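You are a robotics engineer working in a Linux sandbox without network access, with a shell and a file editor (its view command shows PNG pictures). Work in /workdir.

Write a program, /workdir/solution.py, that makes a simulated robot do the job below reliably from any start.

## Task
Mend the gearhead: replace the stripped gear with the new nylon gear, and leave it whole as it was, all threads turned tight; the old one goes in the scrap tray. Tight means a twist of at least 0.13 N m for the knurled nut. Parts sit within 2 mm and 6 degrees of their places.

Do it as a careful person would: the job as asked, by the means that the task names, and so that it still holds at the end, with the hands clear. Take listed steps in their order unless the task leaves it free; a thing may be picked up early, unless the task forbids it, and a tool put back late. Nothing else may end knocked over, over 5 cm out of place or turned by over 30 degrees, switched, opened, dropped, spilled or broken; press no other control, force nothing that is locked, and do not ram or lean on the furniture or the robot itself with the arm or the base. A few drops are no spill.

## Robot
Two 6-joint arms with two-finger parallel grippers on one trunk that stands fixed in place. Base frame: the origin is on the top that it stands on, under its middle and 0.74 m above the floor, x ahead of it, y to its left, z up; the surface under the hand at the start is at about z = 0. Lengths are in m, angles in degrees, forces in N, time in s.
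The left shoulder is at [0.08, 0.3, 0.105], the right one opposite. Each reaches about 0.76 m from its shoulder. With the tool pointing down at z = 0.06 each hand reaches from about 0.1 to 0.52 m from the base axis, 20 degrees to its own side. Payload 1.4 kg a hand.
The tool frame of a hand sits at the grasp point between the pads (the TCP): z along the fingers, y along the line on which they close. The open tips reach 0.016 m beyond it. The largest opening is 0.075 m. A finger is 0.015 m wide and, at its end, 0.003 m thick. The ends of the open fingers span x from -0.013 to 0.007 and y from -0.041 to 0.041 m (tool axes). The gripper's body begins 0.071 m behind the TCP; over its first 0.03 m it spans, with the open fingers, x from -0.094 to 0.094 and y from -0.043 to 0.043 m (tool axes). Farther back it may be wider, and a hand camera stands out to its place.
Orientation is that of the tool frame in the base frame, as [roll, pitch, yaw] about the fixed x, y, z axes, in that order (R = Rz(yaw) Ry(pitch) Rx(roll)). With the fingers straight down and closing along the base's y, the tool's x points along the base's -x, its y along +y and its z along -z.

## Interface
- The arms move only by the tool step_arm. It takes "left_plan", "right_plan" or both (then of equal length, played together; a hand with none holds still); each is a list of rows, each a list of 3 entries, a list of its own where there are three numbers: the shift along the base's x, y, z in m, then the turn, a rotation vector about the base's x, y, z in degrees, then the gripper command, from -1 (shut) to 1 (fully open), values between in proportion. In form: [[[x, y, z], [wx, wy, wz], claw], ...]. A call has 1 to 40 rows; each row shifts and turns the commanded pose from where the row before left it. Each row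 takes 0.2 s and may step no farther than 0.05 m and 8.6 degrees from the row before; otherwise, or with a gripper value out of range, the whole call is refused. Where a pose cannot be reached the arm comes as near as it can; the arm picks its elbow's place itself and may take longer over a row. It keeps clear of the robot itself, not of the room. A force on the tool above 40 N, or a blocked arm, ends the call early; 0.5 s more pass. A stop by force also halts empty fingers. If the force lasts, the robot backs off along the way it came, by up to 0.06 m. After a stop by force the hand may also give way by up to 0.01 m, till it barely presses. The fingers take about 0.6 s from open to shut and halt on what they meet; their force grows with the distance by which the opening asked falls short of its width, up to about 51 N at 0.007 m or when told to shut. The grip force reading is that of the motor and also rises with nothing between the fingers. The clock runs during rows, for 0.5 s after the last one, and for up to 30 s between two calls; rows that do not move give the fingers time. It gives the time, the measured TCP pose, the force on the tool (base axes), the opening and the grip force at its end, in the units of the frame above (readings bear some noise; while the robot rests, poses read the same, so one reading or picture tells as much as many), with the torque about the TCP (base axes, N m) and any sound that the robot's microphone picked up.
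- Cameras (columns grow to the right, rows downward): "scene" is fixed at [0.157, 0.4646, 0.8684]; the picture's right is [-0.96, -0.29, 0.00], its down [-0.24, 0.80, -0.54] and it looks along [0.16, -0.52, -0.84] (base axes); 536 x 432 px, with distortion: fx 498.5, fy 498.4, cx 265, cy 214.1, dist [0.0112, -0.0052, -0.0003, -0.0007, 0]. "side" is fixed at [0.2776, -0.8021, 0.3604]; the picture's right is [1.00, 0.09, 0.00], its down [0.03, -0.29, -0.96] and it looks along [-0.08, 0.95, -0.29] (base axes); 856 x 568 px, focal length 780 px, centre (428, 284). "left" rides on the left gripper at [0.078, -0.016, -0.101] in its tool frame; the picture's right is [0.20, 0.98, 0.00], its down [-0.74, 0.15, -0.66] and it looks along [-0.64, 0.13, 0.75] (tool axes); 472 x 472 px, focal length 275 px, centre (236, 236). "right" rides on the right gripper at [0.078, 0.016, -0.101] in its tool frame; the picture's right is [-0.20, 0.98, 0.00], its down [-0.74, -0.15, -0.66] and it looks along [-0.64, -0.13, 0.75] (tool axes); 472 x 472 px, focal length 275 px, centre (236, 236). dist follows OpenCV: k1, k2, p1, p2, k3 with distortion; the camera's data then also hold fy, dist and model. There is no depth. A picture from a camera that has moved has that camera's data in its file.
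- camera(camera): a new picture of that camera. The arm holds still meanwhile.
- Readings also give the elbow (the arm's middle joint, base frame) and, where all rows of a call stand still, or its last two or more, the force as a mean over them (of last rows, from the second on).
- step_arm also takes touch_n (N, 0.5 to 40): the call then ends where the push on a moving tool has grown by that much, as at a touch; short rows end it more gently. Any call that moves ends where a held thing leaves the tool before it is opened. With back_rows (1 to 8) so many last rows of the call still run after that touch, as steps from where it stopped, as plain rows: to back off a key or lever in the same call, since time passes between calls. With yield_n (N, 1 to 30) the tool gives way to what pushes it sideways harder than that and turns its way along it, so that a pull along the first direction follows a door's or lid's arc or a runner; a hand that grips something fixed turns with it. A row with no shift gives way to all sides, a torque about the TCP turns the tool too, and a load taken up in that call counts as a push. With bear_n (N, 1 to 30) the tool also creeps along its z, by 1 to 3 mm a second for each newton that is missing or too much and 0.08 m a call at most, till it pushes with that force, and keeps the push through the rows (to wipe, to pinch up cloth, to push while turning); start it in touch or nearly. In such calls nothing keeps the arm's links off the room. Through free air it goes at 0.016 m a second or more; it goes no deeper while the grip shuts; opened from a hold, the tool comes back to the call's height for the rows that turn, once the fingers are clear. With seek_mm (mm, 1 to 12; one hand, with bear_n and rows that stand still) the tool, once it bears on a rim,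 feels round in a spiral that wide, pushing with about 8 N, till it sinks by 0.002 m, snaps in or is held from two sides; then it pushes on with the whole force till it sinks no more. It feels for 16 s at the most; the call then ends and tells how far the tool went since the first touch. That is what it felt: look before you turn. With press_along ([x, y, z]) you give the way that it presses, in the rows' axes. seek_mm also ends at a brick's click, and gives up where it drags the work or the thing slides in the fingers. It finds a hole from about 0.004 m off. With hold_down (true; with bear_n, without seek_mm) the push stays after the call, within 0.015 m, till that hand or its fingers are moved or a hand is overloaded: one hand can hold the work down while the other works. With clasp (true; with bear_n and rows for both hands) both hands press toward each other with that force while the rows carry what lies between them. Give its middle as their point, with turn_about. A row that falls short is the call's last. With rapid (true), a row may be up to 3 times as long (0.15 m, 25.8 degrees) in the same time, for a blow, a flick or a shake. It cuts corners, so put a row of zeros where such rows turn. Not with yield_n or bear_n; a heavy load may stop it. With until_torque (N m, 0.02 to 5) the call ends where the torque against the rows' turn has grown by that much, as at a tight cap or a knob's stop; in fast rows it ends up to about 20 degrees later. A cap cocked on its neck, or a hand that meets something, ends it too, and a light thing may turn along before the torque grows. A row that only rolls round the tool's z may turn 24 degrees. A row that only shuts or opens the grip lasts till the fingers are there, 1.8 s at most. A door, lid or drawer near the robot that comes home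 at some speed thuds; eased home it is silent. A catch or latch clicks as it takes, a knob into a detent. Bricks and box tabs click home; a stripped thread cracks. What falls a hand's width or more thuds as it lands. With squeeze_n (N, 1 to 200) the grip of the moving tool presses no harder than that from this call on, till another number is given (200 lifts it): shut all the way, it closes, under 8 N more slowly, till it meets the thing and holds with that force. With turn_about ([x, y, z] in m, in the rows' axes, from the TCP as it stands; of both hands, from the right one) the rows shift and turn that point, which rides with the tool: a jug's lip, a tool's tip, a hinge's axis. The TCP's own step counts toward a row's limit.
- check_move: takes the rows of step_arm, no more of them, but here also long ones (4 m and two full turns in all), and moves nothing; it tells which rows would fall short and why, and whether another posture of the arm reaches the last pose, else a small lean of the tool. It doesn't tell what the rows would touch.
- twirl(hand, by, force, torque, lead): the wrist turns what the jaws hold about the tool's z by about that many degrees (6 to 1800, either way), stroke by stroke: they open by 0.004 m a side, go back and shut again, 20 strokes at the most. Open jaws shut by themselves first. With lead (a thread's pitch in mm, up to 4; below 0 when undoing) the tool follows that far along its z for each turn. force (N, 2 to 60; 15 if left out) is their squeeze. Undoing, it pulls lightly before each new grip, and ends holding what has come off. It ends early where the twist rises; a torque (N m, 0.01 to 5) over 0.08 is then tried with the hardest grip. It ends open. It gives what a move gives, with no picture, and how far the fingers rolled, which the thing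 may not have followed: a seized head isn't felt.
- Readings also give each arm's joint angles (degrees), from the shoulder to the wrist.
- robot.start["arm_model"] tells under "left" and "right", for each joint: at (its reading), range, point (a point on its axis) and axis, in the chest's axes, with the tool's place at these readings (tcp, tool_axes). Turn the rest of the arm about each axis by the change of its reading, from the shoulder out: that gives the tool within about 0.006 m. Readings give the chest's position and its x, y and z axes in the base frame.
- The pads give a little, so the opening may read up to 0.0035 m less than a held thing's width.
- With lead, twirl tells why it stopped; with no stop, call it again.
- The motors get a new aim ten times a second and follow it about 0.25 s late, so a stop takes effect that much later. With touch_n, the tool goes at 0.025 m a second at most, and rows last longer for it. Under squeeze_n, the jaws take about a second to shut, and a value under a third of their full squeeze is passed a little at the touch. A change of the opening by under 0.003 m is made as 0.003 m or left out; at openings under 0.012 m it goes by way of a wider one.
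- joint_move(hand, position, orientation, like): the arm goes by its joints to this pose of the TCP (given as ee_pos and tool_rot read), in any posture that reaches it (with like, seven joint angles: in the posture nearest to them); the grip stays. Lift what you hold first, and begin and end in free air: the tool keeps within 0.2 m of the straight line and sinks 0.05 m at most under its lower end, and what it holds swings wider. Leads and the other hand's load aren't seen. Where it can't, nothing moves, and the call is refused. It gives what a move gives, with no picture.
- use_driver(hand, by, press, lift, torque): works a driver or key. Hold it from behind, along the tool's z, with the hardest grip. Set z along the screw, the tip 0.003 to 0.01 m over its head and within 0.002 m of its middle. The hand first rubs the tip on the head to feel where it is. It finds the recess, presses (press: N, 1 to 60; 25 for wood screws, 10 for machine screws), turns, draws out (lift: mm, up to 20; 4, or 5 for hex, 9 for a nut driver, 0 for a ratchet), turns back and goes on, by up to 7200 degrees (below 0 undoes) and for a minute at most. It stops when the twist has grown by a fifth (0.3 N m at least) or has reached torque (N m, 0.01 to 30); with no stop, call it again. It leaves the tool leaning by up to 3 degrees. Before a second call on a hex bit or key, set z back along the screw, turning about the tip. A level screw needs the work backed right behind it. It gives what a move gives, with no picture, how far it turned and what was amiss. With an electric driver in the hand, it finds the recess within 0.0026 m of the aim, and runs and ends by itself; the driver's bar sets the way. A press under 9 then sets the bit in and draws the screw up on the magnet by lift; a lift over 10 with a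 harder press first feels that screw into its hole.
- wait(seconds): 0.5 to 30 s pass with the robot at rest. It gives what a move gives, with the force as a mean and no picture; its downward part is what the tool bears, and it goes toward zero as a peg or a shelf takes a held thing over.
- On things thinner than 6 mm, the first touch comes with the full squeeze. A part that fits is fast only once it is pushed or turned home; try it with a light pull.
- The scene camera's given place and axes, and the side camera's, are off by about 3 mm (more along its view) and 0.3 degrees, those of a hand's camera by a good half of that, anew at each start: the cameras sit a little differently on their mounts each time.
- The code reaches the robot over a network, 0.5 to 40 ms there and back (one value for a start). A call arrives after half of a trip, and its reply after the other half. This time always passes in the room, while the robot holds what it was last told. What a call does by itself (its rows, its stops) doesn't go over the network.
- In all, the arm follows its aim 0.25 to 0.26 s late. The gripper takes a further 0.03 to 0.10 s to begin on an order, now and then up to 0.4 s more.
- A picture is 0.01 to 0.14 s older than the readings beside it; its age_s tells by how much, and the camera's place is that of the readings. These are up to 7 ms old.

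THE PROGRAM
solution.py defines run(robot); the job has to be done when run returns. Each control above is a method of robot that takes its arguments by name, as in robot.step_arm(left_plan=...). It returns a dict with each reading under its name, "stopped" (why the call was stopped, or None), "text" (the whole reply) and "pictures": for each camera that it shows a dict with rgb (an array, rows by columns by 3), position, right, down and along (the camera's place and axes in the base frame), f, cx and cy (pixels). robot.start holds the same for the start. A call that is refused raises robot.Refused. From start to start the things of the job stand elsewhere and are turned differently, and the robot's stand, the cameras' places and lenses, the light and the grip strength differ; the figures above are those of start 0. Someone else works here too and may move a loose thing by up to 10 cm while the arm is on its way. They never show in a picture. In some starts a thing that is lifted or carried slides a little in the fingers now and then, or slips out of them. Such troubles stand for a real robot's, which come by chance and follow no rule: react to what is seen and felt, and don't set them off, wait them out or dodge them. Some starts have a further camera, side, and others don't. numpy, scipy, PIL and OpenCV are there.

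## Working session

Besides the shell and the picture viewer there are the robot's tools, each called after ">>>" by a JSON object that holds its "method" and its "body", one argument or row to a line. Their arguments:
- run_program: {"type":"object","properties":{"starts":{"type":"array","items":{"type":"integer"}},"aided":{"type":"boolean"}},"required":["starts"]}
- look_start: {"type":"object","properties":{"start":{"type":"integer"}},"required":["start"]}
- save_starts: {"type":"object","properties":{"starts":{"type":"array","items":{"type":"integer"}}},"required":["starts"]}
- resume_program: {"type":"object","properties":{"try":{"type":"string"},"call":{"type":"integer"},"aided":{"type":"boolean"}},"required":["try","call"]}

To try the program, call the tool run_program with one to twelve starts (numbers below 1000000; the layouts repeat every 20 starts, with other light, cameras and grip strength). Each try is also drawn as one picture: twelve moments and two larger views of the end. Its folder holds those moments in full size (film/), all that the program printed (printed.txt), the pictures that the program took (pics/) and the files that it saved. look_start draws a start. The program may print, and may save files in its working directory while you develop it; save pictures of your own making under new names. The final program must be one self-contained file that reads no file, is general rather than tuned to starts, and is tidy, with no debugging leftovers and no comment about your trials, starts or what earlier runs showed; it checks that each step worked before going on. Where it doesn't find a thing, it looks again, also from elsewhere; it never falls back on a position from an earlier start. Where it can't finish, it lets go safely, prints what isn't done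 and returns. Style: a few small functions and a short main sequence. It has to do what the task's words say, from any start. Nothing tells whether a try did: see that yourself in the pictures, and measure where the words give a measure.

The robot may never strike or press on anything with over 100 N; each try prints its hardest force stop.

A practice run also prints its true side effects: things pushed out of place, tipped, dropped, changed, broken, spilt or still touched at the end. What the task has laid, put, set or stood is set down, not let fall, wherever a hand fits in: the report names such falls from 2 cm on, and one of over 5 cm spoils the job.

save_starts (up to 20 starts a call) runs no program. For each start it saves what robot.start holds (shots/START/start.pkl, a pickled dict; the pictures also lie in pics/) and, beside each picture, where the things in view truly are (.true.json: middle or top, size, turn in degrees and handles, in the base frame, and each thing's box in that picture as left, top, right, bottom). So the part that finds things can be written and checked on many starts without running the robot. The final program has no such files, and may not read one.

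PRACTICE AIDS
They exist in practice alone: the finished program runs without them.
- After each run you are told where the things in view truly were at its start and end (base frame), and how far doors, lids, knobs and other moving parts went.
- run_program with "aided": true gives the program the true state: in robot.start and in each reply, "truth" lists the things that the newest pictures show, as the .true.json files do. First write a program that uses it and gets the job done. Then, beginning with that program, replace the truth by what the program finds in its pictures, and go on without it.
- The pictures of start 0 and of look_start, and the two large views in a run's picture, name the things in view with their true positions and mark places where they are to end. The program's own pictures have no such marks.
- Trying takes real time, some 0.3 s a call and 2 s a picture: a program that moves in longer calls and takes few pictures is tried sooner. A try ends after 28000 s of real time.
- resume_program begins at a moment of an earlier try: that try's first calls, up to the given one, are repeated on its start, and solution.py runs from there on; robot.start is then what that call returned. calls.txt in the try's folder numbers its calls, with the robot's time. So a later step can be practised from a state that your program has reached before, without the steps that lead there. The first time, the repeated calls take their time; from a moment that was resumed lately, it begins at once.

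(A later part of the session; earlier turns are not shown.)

```bash
cd /workdir; cat dev/c6*.py
```

```text
# ---------------------------------------------------------------- the job

TRUNK = [ring(AXIS, radius, top)[:, 0] for radius, top in ((0.052, 0.05), (0.035, 0.1), (0.018, 0.2))]
CLEAR = 18 * MM
OFFSETS = [(0.9, 0), (0.9, 0), (0.9, 0), (0, 1), (0, -1), (1.8, 0), (1.8, 0), (1.8, 0)]
TRIES = [level((0, 0, 0))] * 2 + [level(apply(spun(k * 2.4), [radius * MM, 0, 0]), turned * DEG)
                                  for k, (radius, turned) in enumerate(OFFSETS)]


class Job:
    def __init__(self, robot):
        self.robot, self.bench, self.frame = robot, Bench(), None
        self.arms = [Arm(robot, side) for side in ("right", "left")]
        self.resting, self.active = set(), self.arms[0]

    # ------------------------------------------------------------ looking

    def rest(self, arm):
        if arm not in self.resting:
            arm.travel(arm.facing(arm.foot + [0.2, 0.1 * arm.foot[1], 0]))
            self.resting.add(arm)

    def use(self, arm):
        for other in self.arms:
            if other is not arm:
                self.rest(other)
        self.resting.discard(arm)
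        self.active = arm
        return arm

    def overviews(self):
        for arm in self.arms:
            self.rest(arm)
        for name in ("scene", "side"):
            if name in self.robot.start["pictures"]:
                yield View(self.robot.camera(camera=name)["pictures"][name])

    def lay_out(self):
        def seat(centre, z):
            return self.frame @ pose([*centre, z])

        self.nuts = [Part("nut", NUT, seat(stud, COVER_TOP)) for stud in STUDS]
        self.cover = Part("cover", COVER, seat(AXIS, BASE_TOP))
        self.output = Part("output gear", OUTPUT_GEAR, seat(SHAFT, 0.0245))
        self.old_gear = Part("stripped gear", OLD_GEAR, seat(MIDDLE, 0.0315))
        self.new_gear = Part("new gear", NEW_GEAR, seat(MIDDLE, 0.0315), False)
        self.brass = Part("brass gear", BRASS_GEAR, seat(INPUT, 0.0245))
        self.tray = Part("scrap tray", TRAY, None, False)
        self.parts = [*self.nuts, self.cover, self.output, self.old_gear, self.new_gear, self.brass, self.tray]

    def survey(self):
        """Finds the gearhead, the new gear and the scrap tray."""
        views = [View(self.robot.start["pictures"]["scene"]), *self.overviews()]
        for arm in self.arms:
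            if not any(arm.find_mount() or arm.shift(0.02 * UP) for _ in range(3)):
                raise Trouble(f"the {arm.side} hand's camera does not show its fingers")
        self.find_frame(views)
        self.lay_out()
        for view in views:
            self.bench.see(view)
        for arm in self.arms[::-1]:
            views += self.take_bearings(arm)
        for part in self.new_gear, self.tray:
            score, found = max((self.search(view, part, self.frame, 0.5) for view in views), key=first)
            note("survey", (part.name, score, found[:3, 3] * 1000 if score else 0))
            part.pose = found if score > self.likely(part) else next(self.hunt(part))
        self.bench.bare |= self.bench.patch(self.new_gear.hull())

    def stand(self, arm, roll=0.0):
        """Takes a hand to where it has the gearhead in sight."""
        reach = (self.frame[:3, 3] - arm.foot) * [1, 1, 0]
        self.use(arm).travel(arm.facing(arm.foot + reach * min(1, 0.41 / norm(reach)), roll))

    def find_frame(self, views):
        """Finds the gearhead, with the hands if need be, and makes sure from close by which way round it stands."""
        share, frame = max(map(find_gearhead, views), key=first)
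        for arm in self.arms:
            if share < 0.55:
                self.use(arm).travel(arm.facing([0.22, 0.2 * arm.foot[1], 0]))
                share, frame = find_gearhead(arm.look(), 3)
        if share < 0.55:
            raise Trouble("the gearhead is not in sight")
        self.frame, arm = frame, self.arms[1]
        self.stand(arm)
        view, shape = arm.look(), gearhead_shape(None, STUDS, True, True)
        self.frame = max(frame, frame @ spun(np.pi), key=lambda T: view.register(shape, T, doubt(15, 2.5)).count)
        note("flip", ([view.register(shape, T, doubt(15, 2.5)).count for T in (frame, frame @ spun(np.pi))],))

    def take_bearings(self, arm):
        """Learns a hand's errors from pictures of the gearhead, and gives these pictures."""
        views = []
        for roll in np.array([0, 80, -80, -40, 40, 0]) * DEG:
            self.stand(arm, roll)
            if self.sight(arm):
                views.append(self.view)
            if len(views) == 3:
                return views
        raise Trouble(f"the {arm.side} hand cannot make out the gearhead")

    def hulls(self, skip=None):
        """The things on the bench whose places are known; the gearhead's pale housing comes first."""
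        parts = [part.bodies(part.pose) for part in self.parts if part.pose is not None and part is not skip]
        return sum(parts, [apply(self.frame, body) for body in HOUSING + FITTINGS])

    def heights(self, part, berth=0.0):
        robot = TRUNK + [arm.base for arm in self.arms]
        return self.bench.heights(self.hulls(part) + robot, [] if part.pose is None else [part.hull()], berth)

    def search(self, view, part, near, reach):
        return view.without(self.hulls(part)).search(part.kind, near[:3, 3] * [1, 1, 0], reach)

    def likely(self, part):
        """The score from which a patch is worth a closer look. A part that has been handled may have tumbled."""
        return 0.35 if part is self.tray else 0.68 if part.pose is None else 0.45

    def sight(self, arm):
        """Looks with a hand, and measures what it holds and where it is. Tells whether the gearhead showed."""
        view = arm.look()
        if arm.load is not None:
            self.check_hold(arm, view)
            view = view.without([apply(view.pose @ inverse(arm.mount) @ arm.load.hold, arm.load.kind.hull)])
        nuts = [stud for stud, nut in zip(STUDS, self.nuts) if nut.fitted]
        eye = apply(inverse(self.frame), view.pose[:3, 3])
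        located = arm.locate(view, self.frame, gearhead_shape(eye, nuts, self.cover.fitted, self.output.fitted))
        view.pose, self.view = arm.pose() @ arm.mount, view
        self.taken = self.bench.see(view) if arm.fixes else np.zeros_like(self.bench.bare)
        note("at", apply(inverse(self.frame), arm.pose()[:3, 3]) * 1000)
        return located

    def check_hold(self, arm, view):
        """Measures how the held part sits in the fingers."""
        part, view = arm.load, view.without([])
        if part.rest is not None:
            return
        view.pose = arm.mount
        turns = [yaw for yaw in part.kind.turns if abs(yaw) < 9 * DEG]
        spread = doubt([2, 0.5, 0.5], [0.7, 1.5, 2 * (len(turns) > 1) + 0.01])
        near = variants(part.hold, (steps(0.002, 0.6 * MM), [0], [0]), turns)
        fit = view.measure(part.kind.shape, near, spread)
        note("hold", view, fit, fit.pose[:3, 3] * 1000, fit.pose[:2, 2] / DEG)
        if fit.share < 0.48:
            shifts = steps(0.01, MM), [0], steps(0.008, 4 * MM) + 0.004
            wide = [variants(nudge(part.hold, [0, 0, 0, 0, tilt, 0]), shifts, turns)
                    for tilt in steps(21 * DEG, 7 * DEG)]
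            slid = view.measure(part.kind.shape, np.concatenate(wide), spread + doubt([0, 0, 2], [0, 3, 0]), 10)
            note("slid", view, slid, slid.pose[:3, 3] * 1000, slid.pose[:2, 2] / DEG)
            fit = slid if slid.count > 1.25 * fit.count else fit
        if fit.share > 0.48 and fit.count > 11:
            part.hold = fit.pose

    def measure(self, part, near, reach):
        """Looks for the edges of a part that stands about at near in the newest picture."""
        kind, grid = part.kind, steps(reach, 0.7 * MM if part.kind.round else 1.5 * MM)
        fit = self.view.measure(kind.shape, variants(near, (grid, grid, [0]), kind.turns),
                                doubt([2, 2, 0.7], [0.3, 0.3, 2 * (len(kind.turns) > 1) + 0.01]))
        note(part.name, self.view, fit, fit.pose[:3, 3] * 1000, heading(fit.pose) / DEG)
        least = 0.5 if part is self.old_gear else 0.6 if kind.teeth else 0.72
        if fit.share > least and fit.count > 0.35 * len(kind.shape.pairs):
            return level(fit.pose[:3, 3], heading(fit.pose))
        return None

    def spot(self, part):
        """Looks for a loose part in the newest picture, near where it was. Tells whether it showed."""
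        for reach in 0.015, 0.13:
            score, found = self.search(self.view, part, part.pose, reach)
            note("search", (part.name, reach, score))
            if score > 0.55 and part is not self.tray:
                found = self.measure(part, found @ spun(heading(part.pose) * part.kind.round), 0.003)
            if score > 0.55 and found is not None:
                part.pose = found
                return True
        return False

    def has_room(self, arm, part, T):
        return self.bench.room(self.heights(part), arm, T, OPEN) > 0.01 and arm.lean(T) < 20 * DEG

    def look_from(self, arm, T):
        self.use(arm).travel(T, OPEN)
        self.sight(arm)
        return self.view

    def lookouts(self, part, near):
        """Pictures from the fixed cameras, and then from the hands wherever they have room."""
        for view in self.overviews():
            yield view.without([hand_points(arm.pose(), OPEN, arm.bearing(arm.pose()[:3, 3])) for arm in self.arms])
        stands = [(arm, arm.facing(apply(level(arm.foot * [1, 1, 0], bearing), [radius, 0, TRAVEL]), roll))
                  for arm in self.arms for bearing in np.array([-70, -35, 0, 35]) * DEG * np.sign(arm.foot[1])
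                  for radius, roll in ((0.35, 0), (0.25, 1.2), (0.25, -1.2))]
        for arm, stand in sorted(stands, key=lambda pair: norm((pair[1] - near)[:2, 3])):
            if self.has_room(arm, part, stand):
                yield self.look_from(arm, stand)

    def hunt(self, part):
        """Gives the likely poses of a lost part, from more and more pictures."""
        known, likely, tried = part.pose is not None, self.likely(part), []
        near, far = (part.pose, 0.3) if known else (self.frame, 0.5)
        for view in self.lookouts(part, near):
            view = view.without(TRUNK + [arm.base for arm in self.arms])
            if known and part.kind.round:
                view = self.bench.confine(view.without(self.hulls(part)))
            for reach in 0.13, far, far:
                score, found = self.search(view, part, near, reach)
                note("hunt", (part.name, reach, score, found[:3, 3] * 1000 if score else 0))
                if score > likely:
                    view = view.without([apply(found, part.kind.hull)])
                    if sum(norm(gap(found, T)[:2]) < 0.03 for T in tried) < 2:
                        tried.append(found)
                        yield found
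        raise Trouble(f"the {part.name} is not to be found")

    def evidence(self, view, part):
        """For each pixel, how much it speaks for a part's being there (1) or against it (-1)."""
        hulls, other = self.hulls(part), view.mask("other")
        value = other * (2 - self.bench.confine(view.without(hulls)).blocked) - 1
        if part is self.cover:
            value = np.maximum(2 * view.mask("blue"), 0.7 * other) - 1
        elif part.kind.dark:
            housing, rest = (view.without(some).blocked for some in (hulls[:len(HOUSING)], hulls[len(HOUSING):]))
            value = np.where(housing, np.minimum(2 * view.mask("dark") - 1, 1 - rest), value)
        return value * (1 - view.blocked)

    def inspect(self, arm, part):
        """Looks at a part from all sides, and gives its pose however it lies, or None."""
        place, views = at_height(part.pose, TRAVEL)[:3, 3], []
        inward = (arm.foot - place) * [1, 1, 0] / norm((arm.foot - place)[:2])
        for roll in sorted(steps(101 * DEG, 50 * DEG), reverse=bool(arm.roll(arm.pose()) > 0)):
            stands = (arm.facing(place + back * inward, roll) for back in (0, 0.04, -0.04, 0.08, 0.12))
            stand = next((T for T in stands if self.has_room(arm, part, T)), None)
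            if stand is not None:
                views.append(self.look_from(arm, stand))
        if len(views) < 2:
            return None
        pictures = [(view, self.evidence(view, part)) for view in views]
        score, found = Silhouettes(part.kind, pictures, self.bench, self.hulls(part), place).find()
        note("LIES", views, None, part, found, score)
        return found if score > 0.1 else None

    # ------------------------------------------------------------ carrying

    def holds(self, arm, part):
        """The ways to hold a part in which this hand's wrist can bring it to its seat."""
        holds = [part.kind.held(grip) for grip in part.kind.grips]
        return [hold for hold in holds if part.kind.round or abs(arm.roll(part.seat @ inverse(hold))) < SPAN]

    def grasp(self, arm, part, T, holds=None, heights=None):
        """The best tool pose for a part that stands on the bench at T, with its cost."""
        heights, best = self.heights(part) if heights is None else heights, (np.inf, None)
        for hold in holds or self.holds(arm, part):
            tool = T @ inverse(hold)
            tight = max(0, 0.01 - self.bench.room(heights, arm, tool, part.kind.width + SLACK + 4 * MM))
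            cost = tight / (2 * MM) + 0.2 * abs(arm.roll(tool)) + 4 * arm.stops_near(tool)
            if cost < best[0] and tight < 0.06:
                best = min(best, (cost + arm.lean(raised(tool, 0.02)) / (2 * DEG), tool), key=first)
        return best

    def take(self, arm, part, tool, width, rest=None):
        """Comes down round a part and shuts the fingers."""
        arm.come_down(tool)
        arm.move(0.0, STILL)
        if not arm.holds(width):
            raise Mishap(f"the {part.name} is not in the fingers")
        hold = inverse(arm.pose()) @ part.pose
        hold[1, 3] -= (hold if rest is None else hold @ rest)[1, 3]
        if not part.fitted:
            self.bench.bare |= self.bench.patch(part.hull())
        self.have(arm, part, hold, rest)

    def have(self, arm, part, hold, rest=None):
        """Notes how a part sits in the fingers that have just shut on it."""
        arm.load, part.pose, part.fitted = part, None, False
        part.hold, part.rest, part.width = hold, rest, arm.read("opening")
        self.check_hold(arm, arm.look())
        part.gripped = part.hold

    def draw_up(self, arm):
        """Raises the held part slowly till it is free of any pins."""
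        arm.move(*arm.way(arm.pose(), raised(arm.pose(), arm.load.kind.entry + 0.01), 0.005), lead=arm.lag())

    def carry(self, arm, tool):
        """Takes the held part to above a tool pose, no higher than it has to be, so that it cannot fall far."""
        part, here = arm.load, arm.pose()
        heights = np.maximum(cv2.dilate(self.heights(part), np.ones((5, 5))), 0.015)
        way = [here, *arm.way(here, at_height(tool, here[2, 3]), 0.025)]
< truncated lines 286-328 >
...hold))
            self.sight(arm)
            patch = self.bench.patch(apply(spot, part.kind.hull))
            note("spot", (spot[:3, 3] * 1000, (patch & self.taken).sum(), patch.sum()))
            if (patch & self.taken).sum() < 0.3 * patch.sum():
                return self.set_down(arm, spot @ inverse(part.hold))
            self.bench.bare &= ~self.taken
        raise Trouble(f"there is no room for the {part.name}")

    def pick(self, arm, part):
        """Tries once to pick up a loose part: True if it is held, False if it was elsewhere, None if it didn't show."""
        tool = self.grasp(arm, part, part.pose)[1]
        if tool is None or not self.has_room(arm, part, at_height(tool, TRAVEL)):
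            return None
        self.use(arm).travel(tool, min(OPEN, part.kind.width + 2 * SLACK))
        for rise in 0.03, None:
            self.sight(arm)
            if not self.spot(part):
                return None
            last, tool = tool, self.grasp(arm, part, part.pose)[1]
            if tool is None or norm(gap(tool, last)[:2]) > (0.02 if rise else 0.006):
                return False
            arm.move(*arm.way(arm.pose(), raised(tool, rise or 0.02)), min(OPEN, part.kind.width + SLACK + 4 * MM),
                     lead=arm.lag())
        self.take(arm, part, tool, part.kind.width)
        return True

    def pinch(self, arm, part):
        """The best way to take a tumbled part: its cost, the tool's pose, the part's width there and its rest."""
        best, heights = (np.inf,), self.heights(part)
        for body, placed in zip(part.kind.bodies, part.bodies(part.pose)):
            for tool, width, rest in pinches(part.kind, part.pose, body):
                tight = max(0, 0.008 - self.bench.room(heights, arm, tool, min(OPEN, width + 1.5 * SLACK)))
                cost = tight / (2 * MM) + 4 * np.arccos(rest[2, 2]) + 6 * abs(tool[2, 1]) + 3 * (1 + tool[2, 2])
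                cost += 0.3 * abs(arm.roll(tool)) + 4 * arm.stops_near(tool) + (width < part.kind.hull[:, 0].max())
                cost += 20 * norm(tool[:2, 3] - placed.mean(0)[:2])
                if cost < best[0] and tight < 0.02 and abs(arm.roll(tool)) < 100 * DEG:
                    cost += arm.lean(tool, raised(tool, 0.03)) / (2 * DEG)
                    best = min(best, (cost, tool, width, rest), key=first)
            heights = np.maximum(heights, self.bench.stack([placed]))
        return best

    def shows_hollow(self, T):
        """Whether the newest picture shows the cover, about level at T, with its hollow up and not its label."""
        pixels = self.view.project(apply(T, line((0, -0.04, 0.029), (0, 0.04, 0.029))[:, 0]))
        blue = sample(self.view.mask("blue"), pixels[None])[0][self.view.free(pixels)]
        note("hollow", (blue.sum(), len(blue), T[2, 2]))
        return T[2, 2] > 0.97 and blue.sum() > 0.75 * max(len(blue), 20)

    def turn_over(self, arm, part):
        """Turns the cover over where it stands on the mat, if the hand has room at both of its ends."""
        def grasp(grip, along):
            return self.grasp(arm, part, part.pose, [inverse(spun(grip) @ down((along, 0, 0.026), 0))])

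        ways = [(*grasp(grip, along), *grasp(grip, -along)) for grip in part.kind.grips for along in (0.048, -0.048)]
        start_cost, start, end_cost, end = min(ways, key=lambda way: way[0] + way[2])
        note("turn over", (start_cost, end_cost))
        if start_cost + end_cost < 4:
            arm.travel(start, OPEN)
            self.sight(arm)
            arm.come_down(start)
            arm.upend(start, end)

    def set_up(self, part):
        """Sets a tumbled part on the mat, as upright as the hand can. False if the part showed, None if it didn't."""
        arm, last = self.nearest(part.pose), part.pose
        found = self.inspect(arm, part)
        if found is None:
            return None
        part.pose = found
        cost, *way = self.pinch(arm, part)
        note("pinch", (cost, *((way[0][:3, 3] * 1000, way[0][:3, 2], way[1], np.arccos(way[2][2, 2]) / DEG) if way else ())))
        if cost < np.inf and norm((part.hull().mean(0) - last[:3, 3])[:2]) < 0.025:
            flipped = part is self.cover and self.shows_hollow(found)
            arm.travel(way[0], min(OPEN, way[1] + 1.5 * SLACK))
            self.sight(arm)
            arm.move(raised(way[0], 0.035), lead=arm.lag())
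            self.sight(arm)
            self.take(arm, part, *way)
            self.draw_up(arm)
            self.park(arm)
            if flipped:
                self.turn_over(arm, part)
        part.pose = level(part.hull().mean(0) * [1, 1, 0], heading(part.pose))
        return False

    def fetch(self, arm, part):
        """Gets a loose part into this hand from wherever it is; the other hand brings it nearer if need be."""
        if arm.load is part and part.rest is None:
            return
        for hand in self.arms:
            if hand.load is part:
                self.park(hand, arm)
        guesses, shown = self.hunt(part), None if part.pose is None else True
        for _ in range(12):
            if shown is None:
                part.pose = next(guesses)
            costs = {hand: self.grasp(hand, part, part.pose)[0] for hand in self.arms}
            hand = arm if costs[arm] < min(costs.values()) + 1.5 else min(costs, key=costs.get)
            shown = self.pick(hand, part)
            if shown and hand is arm and part.hold[2, 2] < -np.cos(3 * DEG):
                return
            if shown:
                self.park(hand, arm)
            if shown is None:
                shown = self.set_up(part)
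        raise Trouble(f"the {part.name} cannot be picked up")

    # ------------------------------------------------------------ the gearhead

    def along(self, arm, tools):
        """Of some tool poses, the one with the camera looking along the gearhead."""
        return min(tools, key=lambda tool: 2 * abs(wrap(heading(tool) - heading(self.frame) - np.pi / 2, np.pi))
                   + abs(arm.roll(tool)))

    def seat_grasp(self, arm, part):
        return self.along(arm, [part.seat @ inverse(hold) for hold in self.holds(arm, part)])

    def nearest(self, T):
        return min(self.arms, key=lambda arm: norm((T[:3, 3] - arm.foot)[:2]))

    def arm_for(self, part):
        if part.kind is NUT:
            return self.nearest(part.seat)
        leans = {arm: arm.lean(raised(self.seat_grasp(arm, part), part.kind.entry + 0.006)) for arm in self.arms}
        return min(self.arms, key=lambda arm: leans[arm] / DEG + (arm.side == "left"))

    def approach(self, arm, part, tool):
        """Brings the open fingers over a fitted part, and makes sure of where they are."""
        arm.travel(tool, min(OPEN, part.kind.width + SLACK + 8 * MM * (part.kind is not NUT)))
        self.sight(arm)
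        arm.move(raised(tool, 0.025), lead=arm.lag())
        if not self.sight(arm):
            raise Mishap("the gearhead is not where it was seen")

    def lift_out(self, arm, part):
        """Draws a fitted part straight up off its pins."""
        tool = self.seat_grasp(arm, part)
        self.approach(arm, part, tool)
        self.take(arm, part, tool, part.kind.width)
        self.draw_up(arm)

    def line_up(self, arm, seat):
        """Brings the held part to rest just over the pins of a seat."""
        part, over = arm.load, raised(seat, arm.load.kind.entry + 0.003)
        if part.has_slid():
            raise Mishap(f"the {part.name} has slid in the fingers")
        arm.move(*arm.way(arm.pose(), raised(over, 0.004) @ inverse(part.hold)), lead=arm.lag())
        arm.settle(over @ inverse(part.hold), 0.5 * MM, 2)
        for _ in range(3):
            self.sight(arm)
            note("miss", gap(arm.pose() @ part.hold, seat) * np.repeat([1000, 1 / DEG], 3))
            if arm.settle(over @ inverse(part.hold), 0.45 * MM):
                break

    def meshing_seats(self, part):
        """The seats of a part, turned so that a gear's teeth fall between those of the pinion that drives it."""
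        if not part.kind.teeth:
            return [part.seat]
        driver = self.new_gear if part is self.output else self.brass
        phase = (heading(self.frame) - heading(driver.pose)) * PINION
        return [level(part.seat[:3, 3], heading(self.frame) + (phase + k * 2 * np.pi) / part.kind.teeth)
                for k in range(part.kind.teeth)]

    def push_home(self, arm, seat):
        """Lowers a part that is on its pins; a gear is turned a little if its teeth meet. Tells whether it is home."""
        part = arm.load
        for share in (0, 1 / 3, -1 / 3, 1 / 6, 1 / 2) if part.kind.teeth else (0, 0):
            tool = seat @ spun(share * 2 * np.pi / max(part.kind.teeth, 1)) @ inverse(part.hold)
            if share:
                arm.settle(at_height(tool, arm.pose()[2, 3] + 0.003), MM, 3)
            arm.sink(raised(tool, -0.003), 3 * MM)
            self.sight(arm)
            note("home", gap(arm.pose() @ part.hold, seat) * np.repeat([1000, 1 / DEG], 3))
            if (arm.pose() @ part.hold)[2, 3] < seat[2, 3] + 1.5 * MM:
                return True
        return False

    def insert(self, arm, part):
        """Sets the held part on its pins."""
        tool = self.along(arm, [seat @ inverse(part.hold) for seat in self.meshing_seats(part)])
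        part.seat = tool @ part.hold
        self.carry(arm, tool)
        self.sight(arm)
        for shift in TRIES:
            seat = part.seat @ shift
            self.line_up(arm, seat)
            entered = arm.sink(raised(seat, part.kind.entry - 0.004) @ inverse(part.hold), 1.5 * MM)
            if entered and self.push_home(arm, seat):
                self.release(arm, seat[2, 3])
                part.fitted = True
                return
        raise Mishap(f"the {part.name} does not go onto its seat")

    def unscrew(self, arm, nut):
        """Turns a nut off its stud and holds it."""
        wrench = Wrench(arm, nut.seat[:3, 3])
        self.approach(arm, nut, wrench.tool(wrench.low))
        arm.move(wrench.tool(wrench.low), lead=arm.lag(), pace=0.012)
        wrench.undo()
        self.have(arm, nut, NUT.held(0))

    def screw_on(self, arm, nut):
        """Starts the held nut on its stud and turns it tight."""
        nut.hold = nut.hold @ spun(heading(inverse(nut.hold)))
        wrench = Wrench(arm, nut.seat[:3, 3] + [0, 0, NUT.entry])
        self.carry(arm, wrench.tool(wrench.high))
        self.sight(arm)
        for shift in TRIES[1:5]:
            self.line_up(arm, level(nut.seat[:3, 3], heading(wrench.tool(wrench.high))) @ shift)
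            if wrench.start(nut):
                arm.load, nut.pose, nut.fitted = None, nut.seat, True
                return wrench.tighten()
        raise Mishap("a nut does not take its thread")

    # ------------------------------------------------------------ the steps

    def remove(self, arm, part):
        if part.fitted:
            (self.unscrew if part.kind is NUT else self.lift_out)(self.use(arm), part)

    def take_off(self, part):
        """Takes a part off the gearhead, and stands it on the mat or, if it is scrap, in the tray."""
        arm = self.arm_for(part)
        self.remove(arm, part)
        if part is self.old_gear:
            return self.scrap(part)
        self.fetch(arm, part)
        self.park(arm)

    def scrap(self, part):
        """Stands a part in the middle of the scrap tray."""
        guesses, shown = self.hunt(self.tray), self.tray.pose is not None
        for roll in np.tile([0, 70, -70], 3) * DEG:
            if not shown:
                for arm in self.arms:
                    if arm.load is part:
                        self.park(arm)
                self.tray.pose = next(guesses)
            arm = self.nearest(self.tray.pose)
            self.fetch(arm, part)
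            last = self.tray.pose
            arm.travel(arm.facing(last[:3, 3], roll))
            self.sight(arm)
            shown = self.spot(self.tray)
            if shown and norm(gap(self.tray.pose, last)[:2]) < 0.025:
                floor, holds = raised(self.tray.pose, TRAY_FLOOR), self.turned_holds(part)
                tool = self.grasp(arm, part, floor, holds, self.heights(self.tray))[1]
                if tool is not None:
                    arm.travel(tool)
                    self.set_down(arm, tool, TRAY_FLOOR)
                    return self.check_tray(arm, part)
        raise Trouble("the scrap tray cannot be reached")

    def check_tray(self, arm, part):
        """Makes sure that the tray is round the part that was just stood in it."""
        arm.travel(arm.pose())
        self.sight(arm)
        if self.spot(self.tray) and norm(gap(part.pose, self.tray.pose)[:2]) > 0.04:
            raise Mishap(f"the {part.name} has not ended in the tray")

    def put_on(self, part):
        """Fetches a part and fits it."""
        arm = self.arm_for(part)
        self.remove(arm, part)
        self.fetch(arm, part)
        (self.screw_on if part.kind is NUT else self.insert)(arm, part)

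    def recover(self, part):
        """Frees the hand after a mishap, and looks for where the part has got to."""
        arm = self.active
        if arm.load is not None and arm.holds(part.width):
            return self.park(arm)
        if arm.load is not None:
            arm.load, part.pose = None, arm.pose() @ part.hold
        arm.move(min(OPEN, max(part.kind.width, arm.read("opening")) + SLACK))
        arm.travel(arm.pose())
        if part.pose is None:
            return
        part.fitted = False
        if norm(gap(part.pose, part.seat)[:2]) < 0.03:
            self.sight(arm)
            part.fitted = any(self.measure(part, raised(part.seat, rise), MM) is not None for rise in (0, 0.003, 0.006))
        part.pose = part.seat if part.fitted else level(part.pose[:3, 3] * [1, 1, 0], heading(part.pose))

    def do(self, step, part):
        note("STEP", self, None, step.__name__, part.name)
        for attempt in range(6):
            try:
                if attempt:
                    self.recover(part)
                return step(part)
            except Mishap as mishap:
                print(f"{mishap}; trying again".capitalize())
                note("MISHAP", str(mishap))
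        raise Trouble(f"the {part.name} keeps going wrong")

    def withdraw(self, arm):
        """Sets down what a hand still holds, and takes the hand out of the way."""
        for _ in range(3):
            try:
                if arm.load is not None and arm.holds(arm.load.width):
                    self.park(self.use(arm))
                arm.load = None
                if arm not in self.resting:
                    arm.move(min(OPEN, arm.read("opening") + SLACK))
                return self.rest(arm)
            except (Trouble, self.robot.Refused) as trouble:
                print(f"The {arm.side} hand is not clear yet: {trouble}")
```

```bash
cd /workdir; sed -n 278,335p dev/c6_job.py; cat dev/c7_main.py; cat dev/resume.sh dev/final.sh dev/build.sh; cat dev/m4head.py
```

```text
        """Raises the held part slowly till it is free of any pins."""
        arm.move(*arm.way(arm.pose(), raised(arm.pose(), arm.load.kind.entry + 0.01), 0.005), lead=arm.lag())

    def carry(self, arm, tool):
        """Takes the held part to above a tool pose, no higher than it has to be, so that it cannot fall far."""
        part, here = arm.load, arm.pose()
        heights = np.maximum(cv2.dilate(self.heights(part), np.ones((5, 5))), 0.015)
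        way = [here, *arm.way(here, at_height(tool, here[2, 3]), 0.025)]
        needs = [T[2, 3] + CLEAR - self.bench.room(heights, arm, T, part.width, part.bodies(T @ part.hold))
                 for T in way]
        needs = [min(max(needs[:k + 2]), max(needs[max(k - 1, 0):]), TRAVEL + 0.02) for k in range(len(way))]
        note("carry", (np.array(needs) * 1000,))
        arm.move(*map(at_height, way, needs), pace=0.035)

    def release(self, arm, height=0.0):
        """Opens the fingers; the part stays where it stands."""
        part, arm.load = arm.load, None
        T = arm.pose() @ part.hold
        part.pose = at_height(level(T[:3, 3], heading(T)), height)
        arm.move(min(OPEN, part.width + SLACK), raised(arm.pose(), 0.03), lead=arm.lag(), pace=0.015)

    def set_down(self, arm, tool, height=0.0):
        """Lowers the held part till it stands, and lets go."""
        arm.move(raised(tool, 0.008), lead=arm.lag(), pace=0.025)
        arm.sink(raised(tool, -0.012), 3 * MM, 0.006)
        note("set down", (arm.pose()[2, 3] - tool[2, 3]) * 1000)
        self.release(arm, height)

    def turned_holds(self, part):
        hold = part.hold if part.rest is None else part.hold @ part.rest
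        return [hold @ spun(yaw) for yaw in (ANY_WAY if part.kind.round else (0, np.pi))]

    def free_spot(self, arm, taker):
        """A place on bare mat for the held part: on this hand's side, or where the taker's can have it, too."""
        part, hands = arm.load, {arm, taker or arm}
        near = self.frame[:3, 3] + [-0.05, 0.4 * sum(hand.foot[1] for hand in hands), 0]
        for margin, inner, outer, berth in (0.026, 0.22, 0.39, 0.1), (0.02, 0.18, 0.41, 0.1), (0.014, 0.16, 0.44, 0):
            heights = self.heights(part, berth)
            for spot in self.bench.spots(heights, part.kind, heading(self.frame), near, margin):
                if all(inner < norm((spot[:3, 3] - hand.foot)[:2]) < outer for hand in hands):
                    cost, tool = self.grasp(arm, part, spot, self.turned_holds(part), heights)
                    if cost < 1 and (taker is None or self.grasp(taker, part, tool @ part.hold, None, heights)[0] < 1):
                        return tool @ part.hold
        raise Trouble(f"there is no room for the {part.name}")

    def park(self, arm, taker=None):
        """Stands the held part on the mat, at a spot that still looks bare from close by."""
        part = arm.load
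        for _ in range(4):
            spot = self.free_spot(arm, taker)
            self.carry(arm, spot @ inverse(part.hold))
            self.sight(arm)
            patch = self.bench.patch(apply(spot, part.kind.hull))
            note("spot", (spot[:3, 3] * 1000, (patch & self.taken).sum(), patch.sum()))
            if (patch & self.taken).sum() < 0.3 * patch.sum():
                return self.set_down(arm, spot @ inverse(part.hold))
            self.bench.bare &= ~self.taken
        raise Trouble(f"there is no room for the {part.name}")


def run(robot):
    job, todo = Job(robot), []
    try:
        job.survey()
        todo += [(job.take_off, part) for part in (*job.nuts, job.cover, job.output, job.old_gear)]
        todo += [(job.put_on, part) for part in (job.new_gear, job.output, job.cover, *job.nuts)]
        while todo:
            job.do(*todo[0])
            del todo[0]
    except (Trouble, robot.Refused) as trouble:
        note("TROUBLE", str(trouble))
        undone = ", ".join(f"{step.__name__.replace('_', ' ')} the {part.name}" for step, part in todo)
        print(f"Stopped: {trouble}. Not done: {undone or 'the whole job'}.")
    for arm in job.arms:
        job.withdraw(arm)
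#!/bin/bash
# resume.sh RUN CP CALL PLAN STEPS : builds a program that replays RUN from a checkpoint up to CALL and goes on live
cd /workdir/dev
cat m4head.py > m4.py
cat >> m4.py <<EOT
def run(robot):
    spy = Spy(robot); job = restore(Job, spy, '$1/cp$2')
    spy.old = load('$1')[CNT[0] + 1:$3 + 1]
    DROP['plan'] = $4
    try:
        for step, part in $5: job.do(step, part)
    except Trouble as t: log('TROUBLE', t); print('TROUBLE', t)
    for arm in job.arms: job.withdraw(arm)
EOT
bash build.sh m4.py
#!/bin/bash
# final.sh : concatenates the parts without the development hooks
cd /workdir/dev
cat c0_head.txt c[1-9]_*.py | grep -v '^ *note(' > ../solution.py
python3 -m py_compile ../solution.py && rm -rf ../__pycache__
#!/bin/bash
# build.sh main.py : concatenates the parts with the development hooks
cd /workdir/dev
( echo "import sys; sys.path.insert(0,'/workdir/dev')"; echo "from devtools import *"; cat c[0-9]_*.py; cat "$1" ) > ../solution.py
python3 -m py_compile ../solution.py && rm -rf ../__pycache__


# development only: opens the fingers on the way, to test the recovery
import lay
DROP = dict(share=None, step=None, plan=[])
_play, _carry, _do, _run = Arm.play, Job.carry, Job.do, run
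def play(self, rows, **options):
    if self.load is not None and DROP['share'] is not None:
        k = min(int(DROP['share'] * len(rows)), len(rows) - 1); DROP['share'] = None
        wide = min(OPEN, self.load.width + 0.008)
        rows = rows[:k] + [(step, wide) for step, _ in rows[k:k + 1]] + [(np.zeros(6), wide)]
        log('@@@@@ injected drop of', self.load.name)
    return _play(self, rows, **options)
def carry(self, arm, tool):
    for entry in DROP['plan']:
        if entry[0] == DROP['step']:
            DROP['plan'].remove(entry); DROP['share'] = entry[1]; break
    return _carry(self, arm, tool)
def do(self, step, part):
    DROP['step'] = 0 if DROP['step'] is None else DROP['step'] + 1
    return _do(self, step, part)
Arm.play, Job.carry, Job.do = play, carry, do
```

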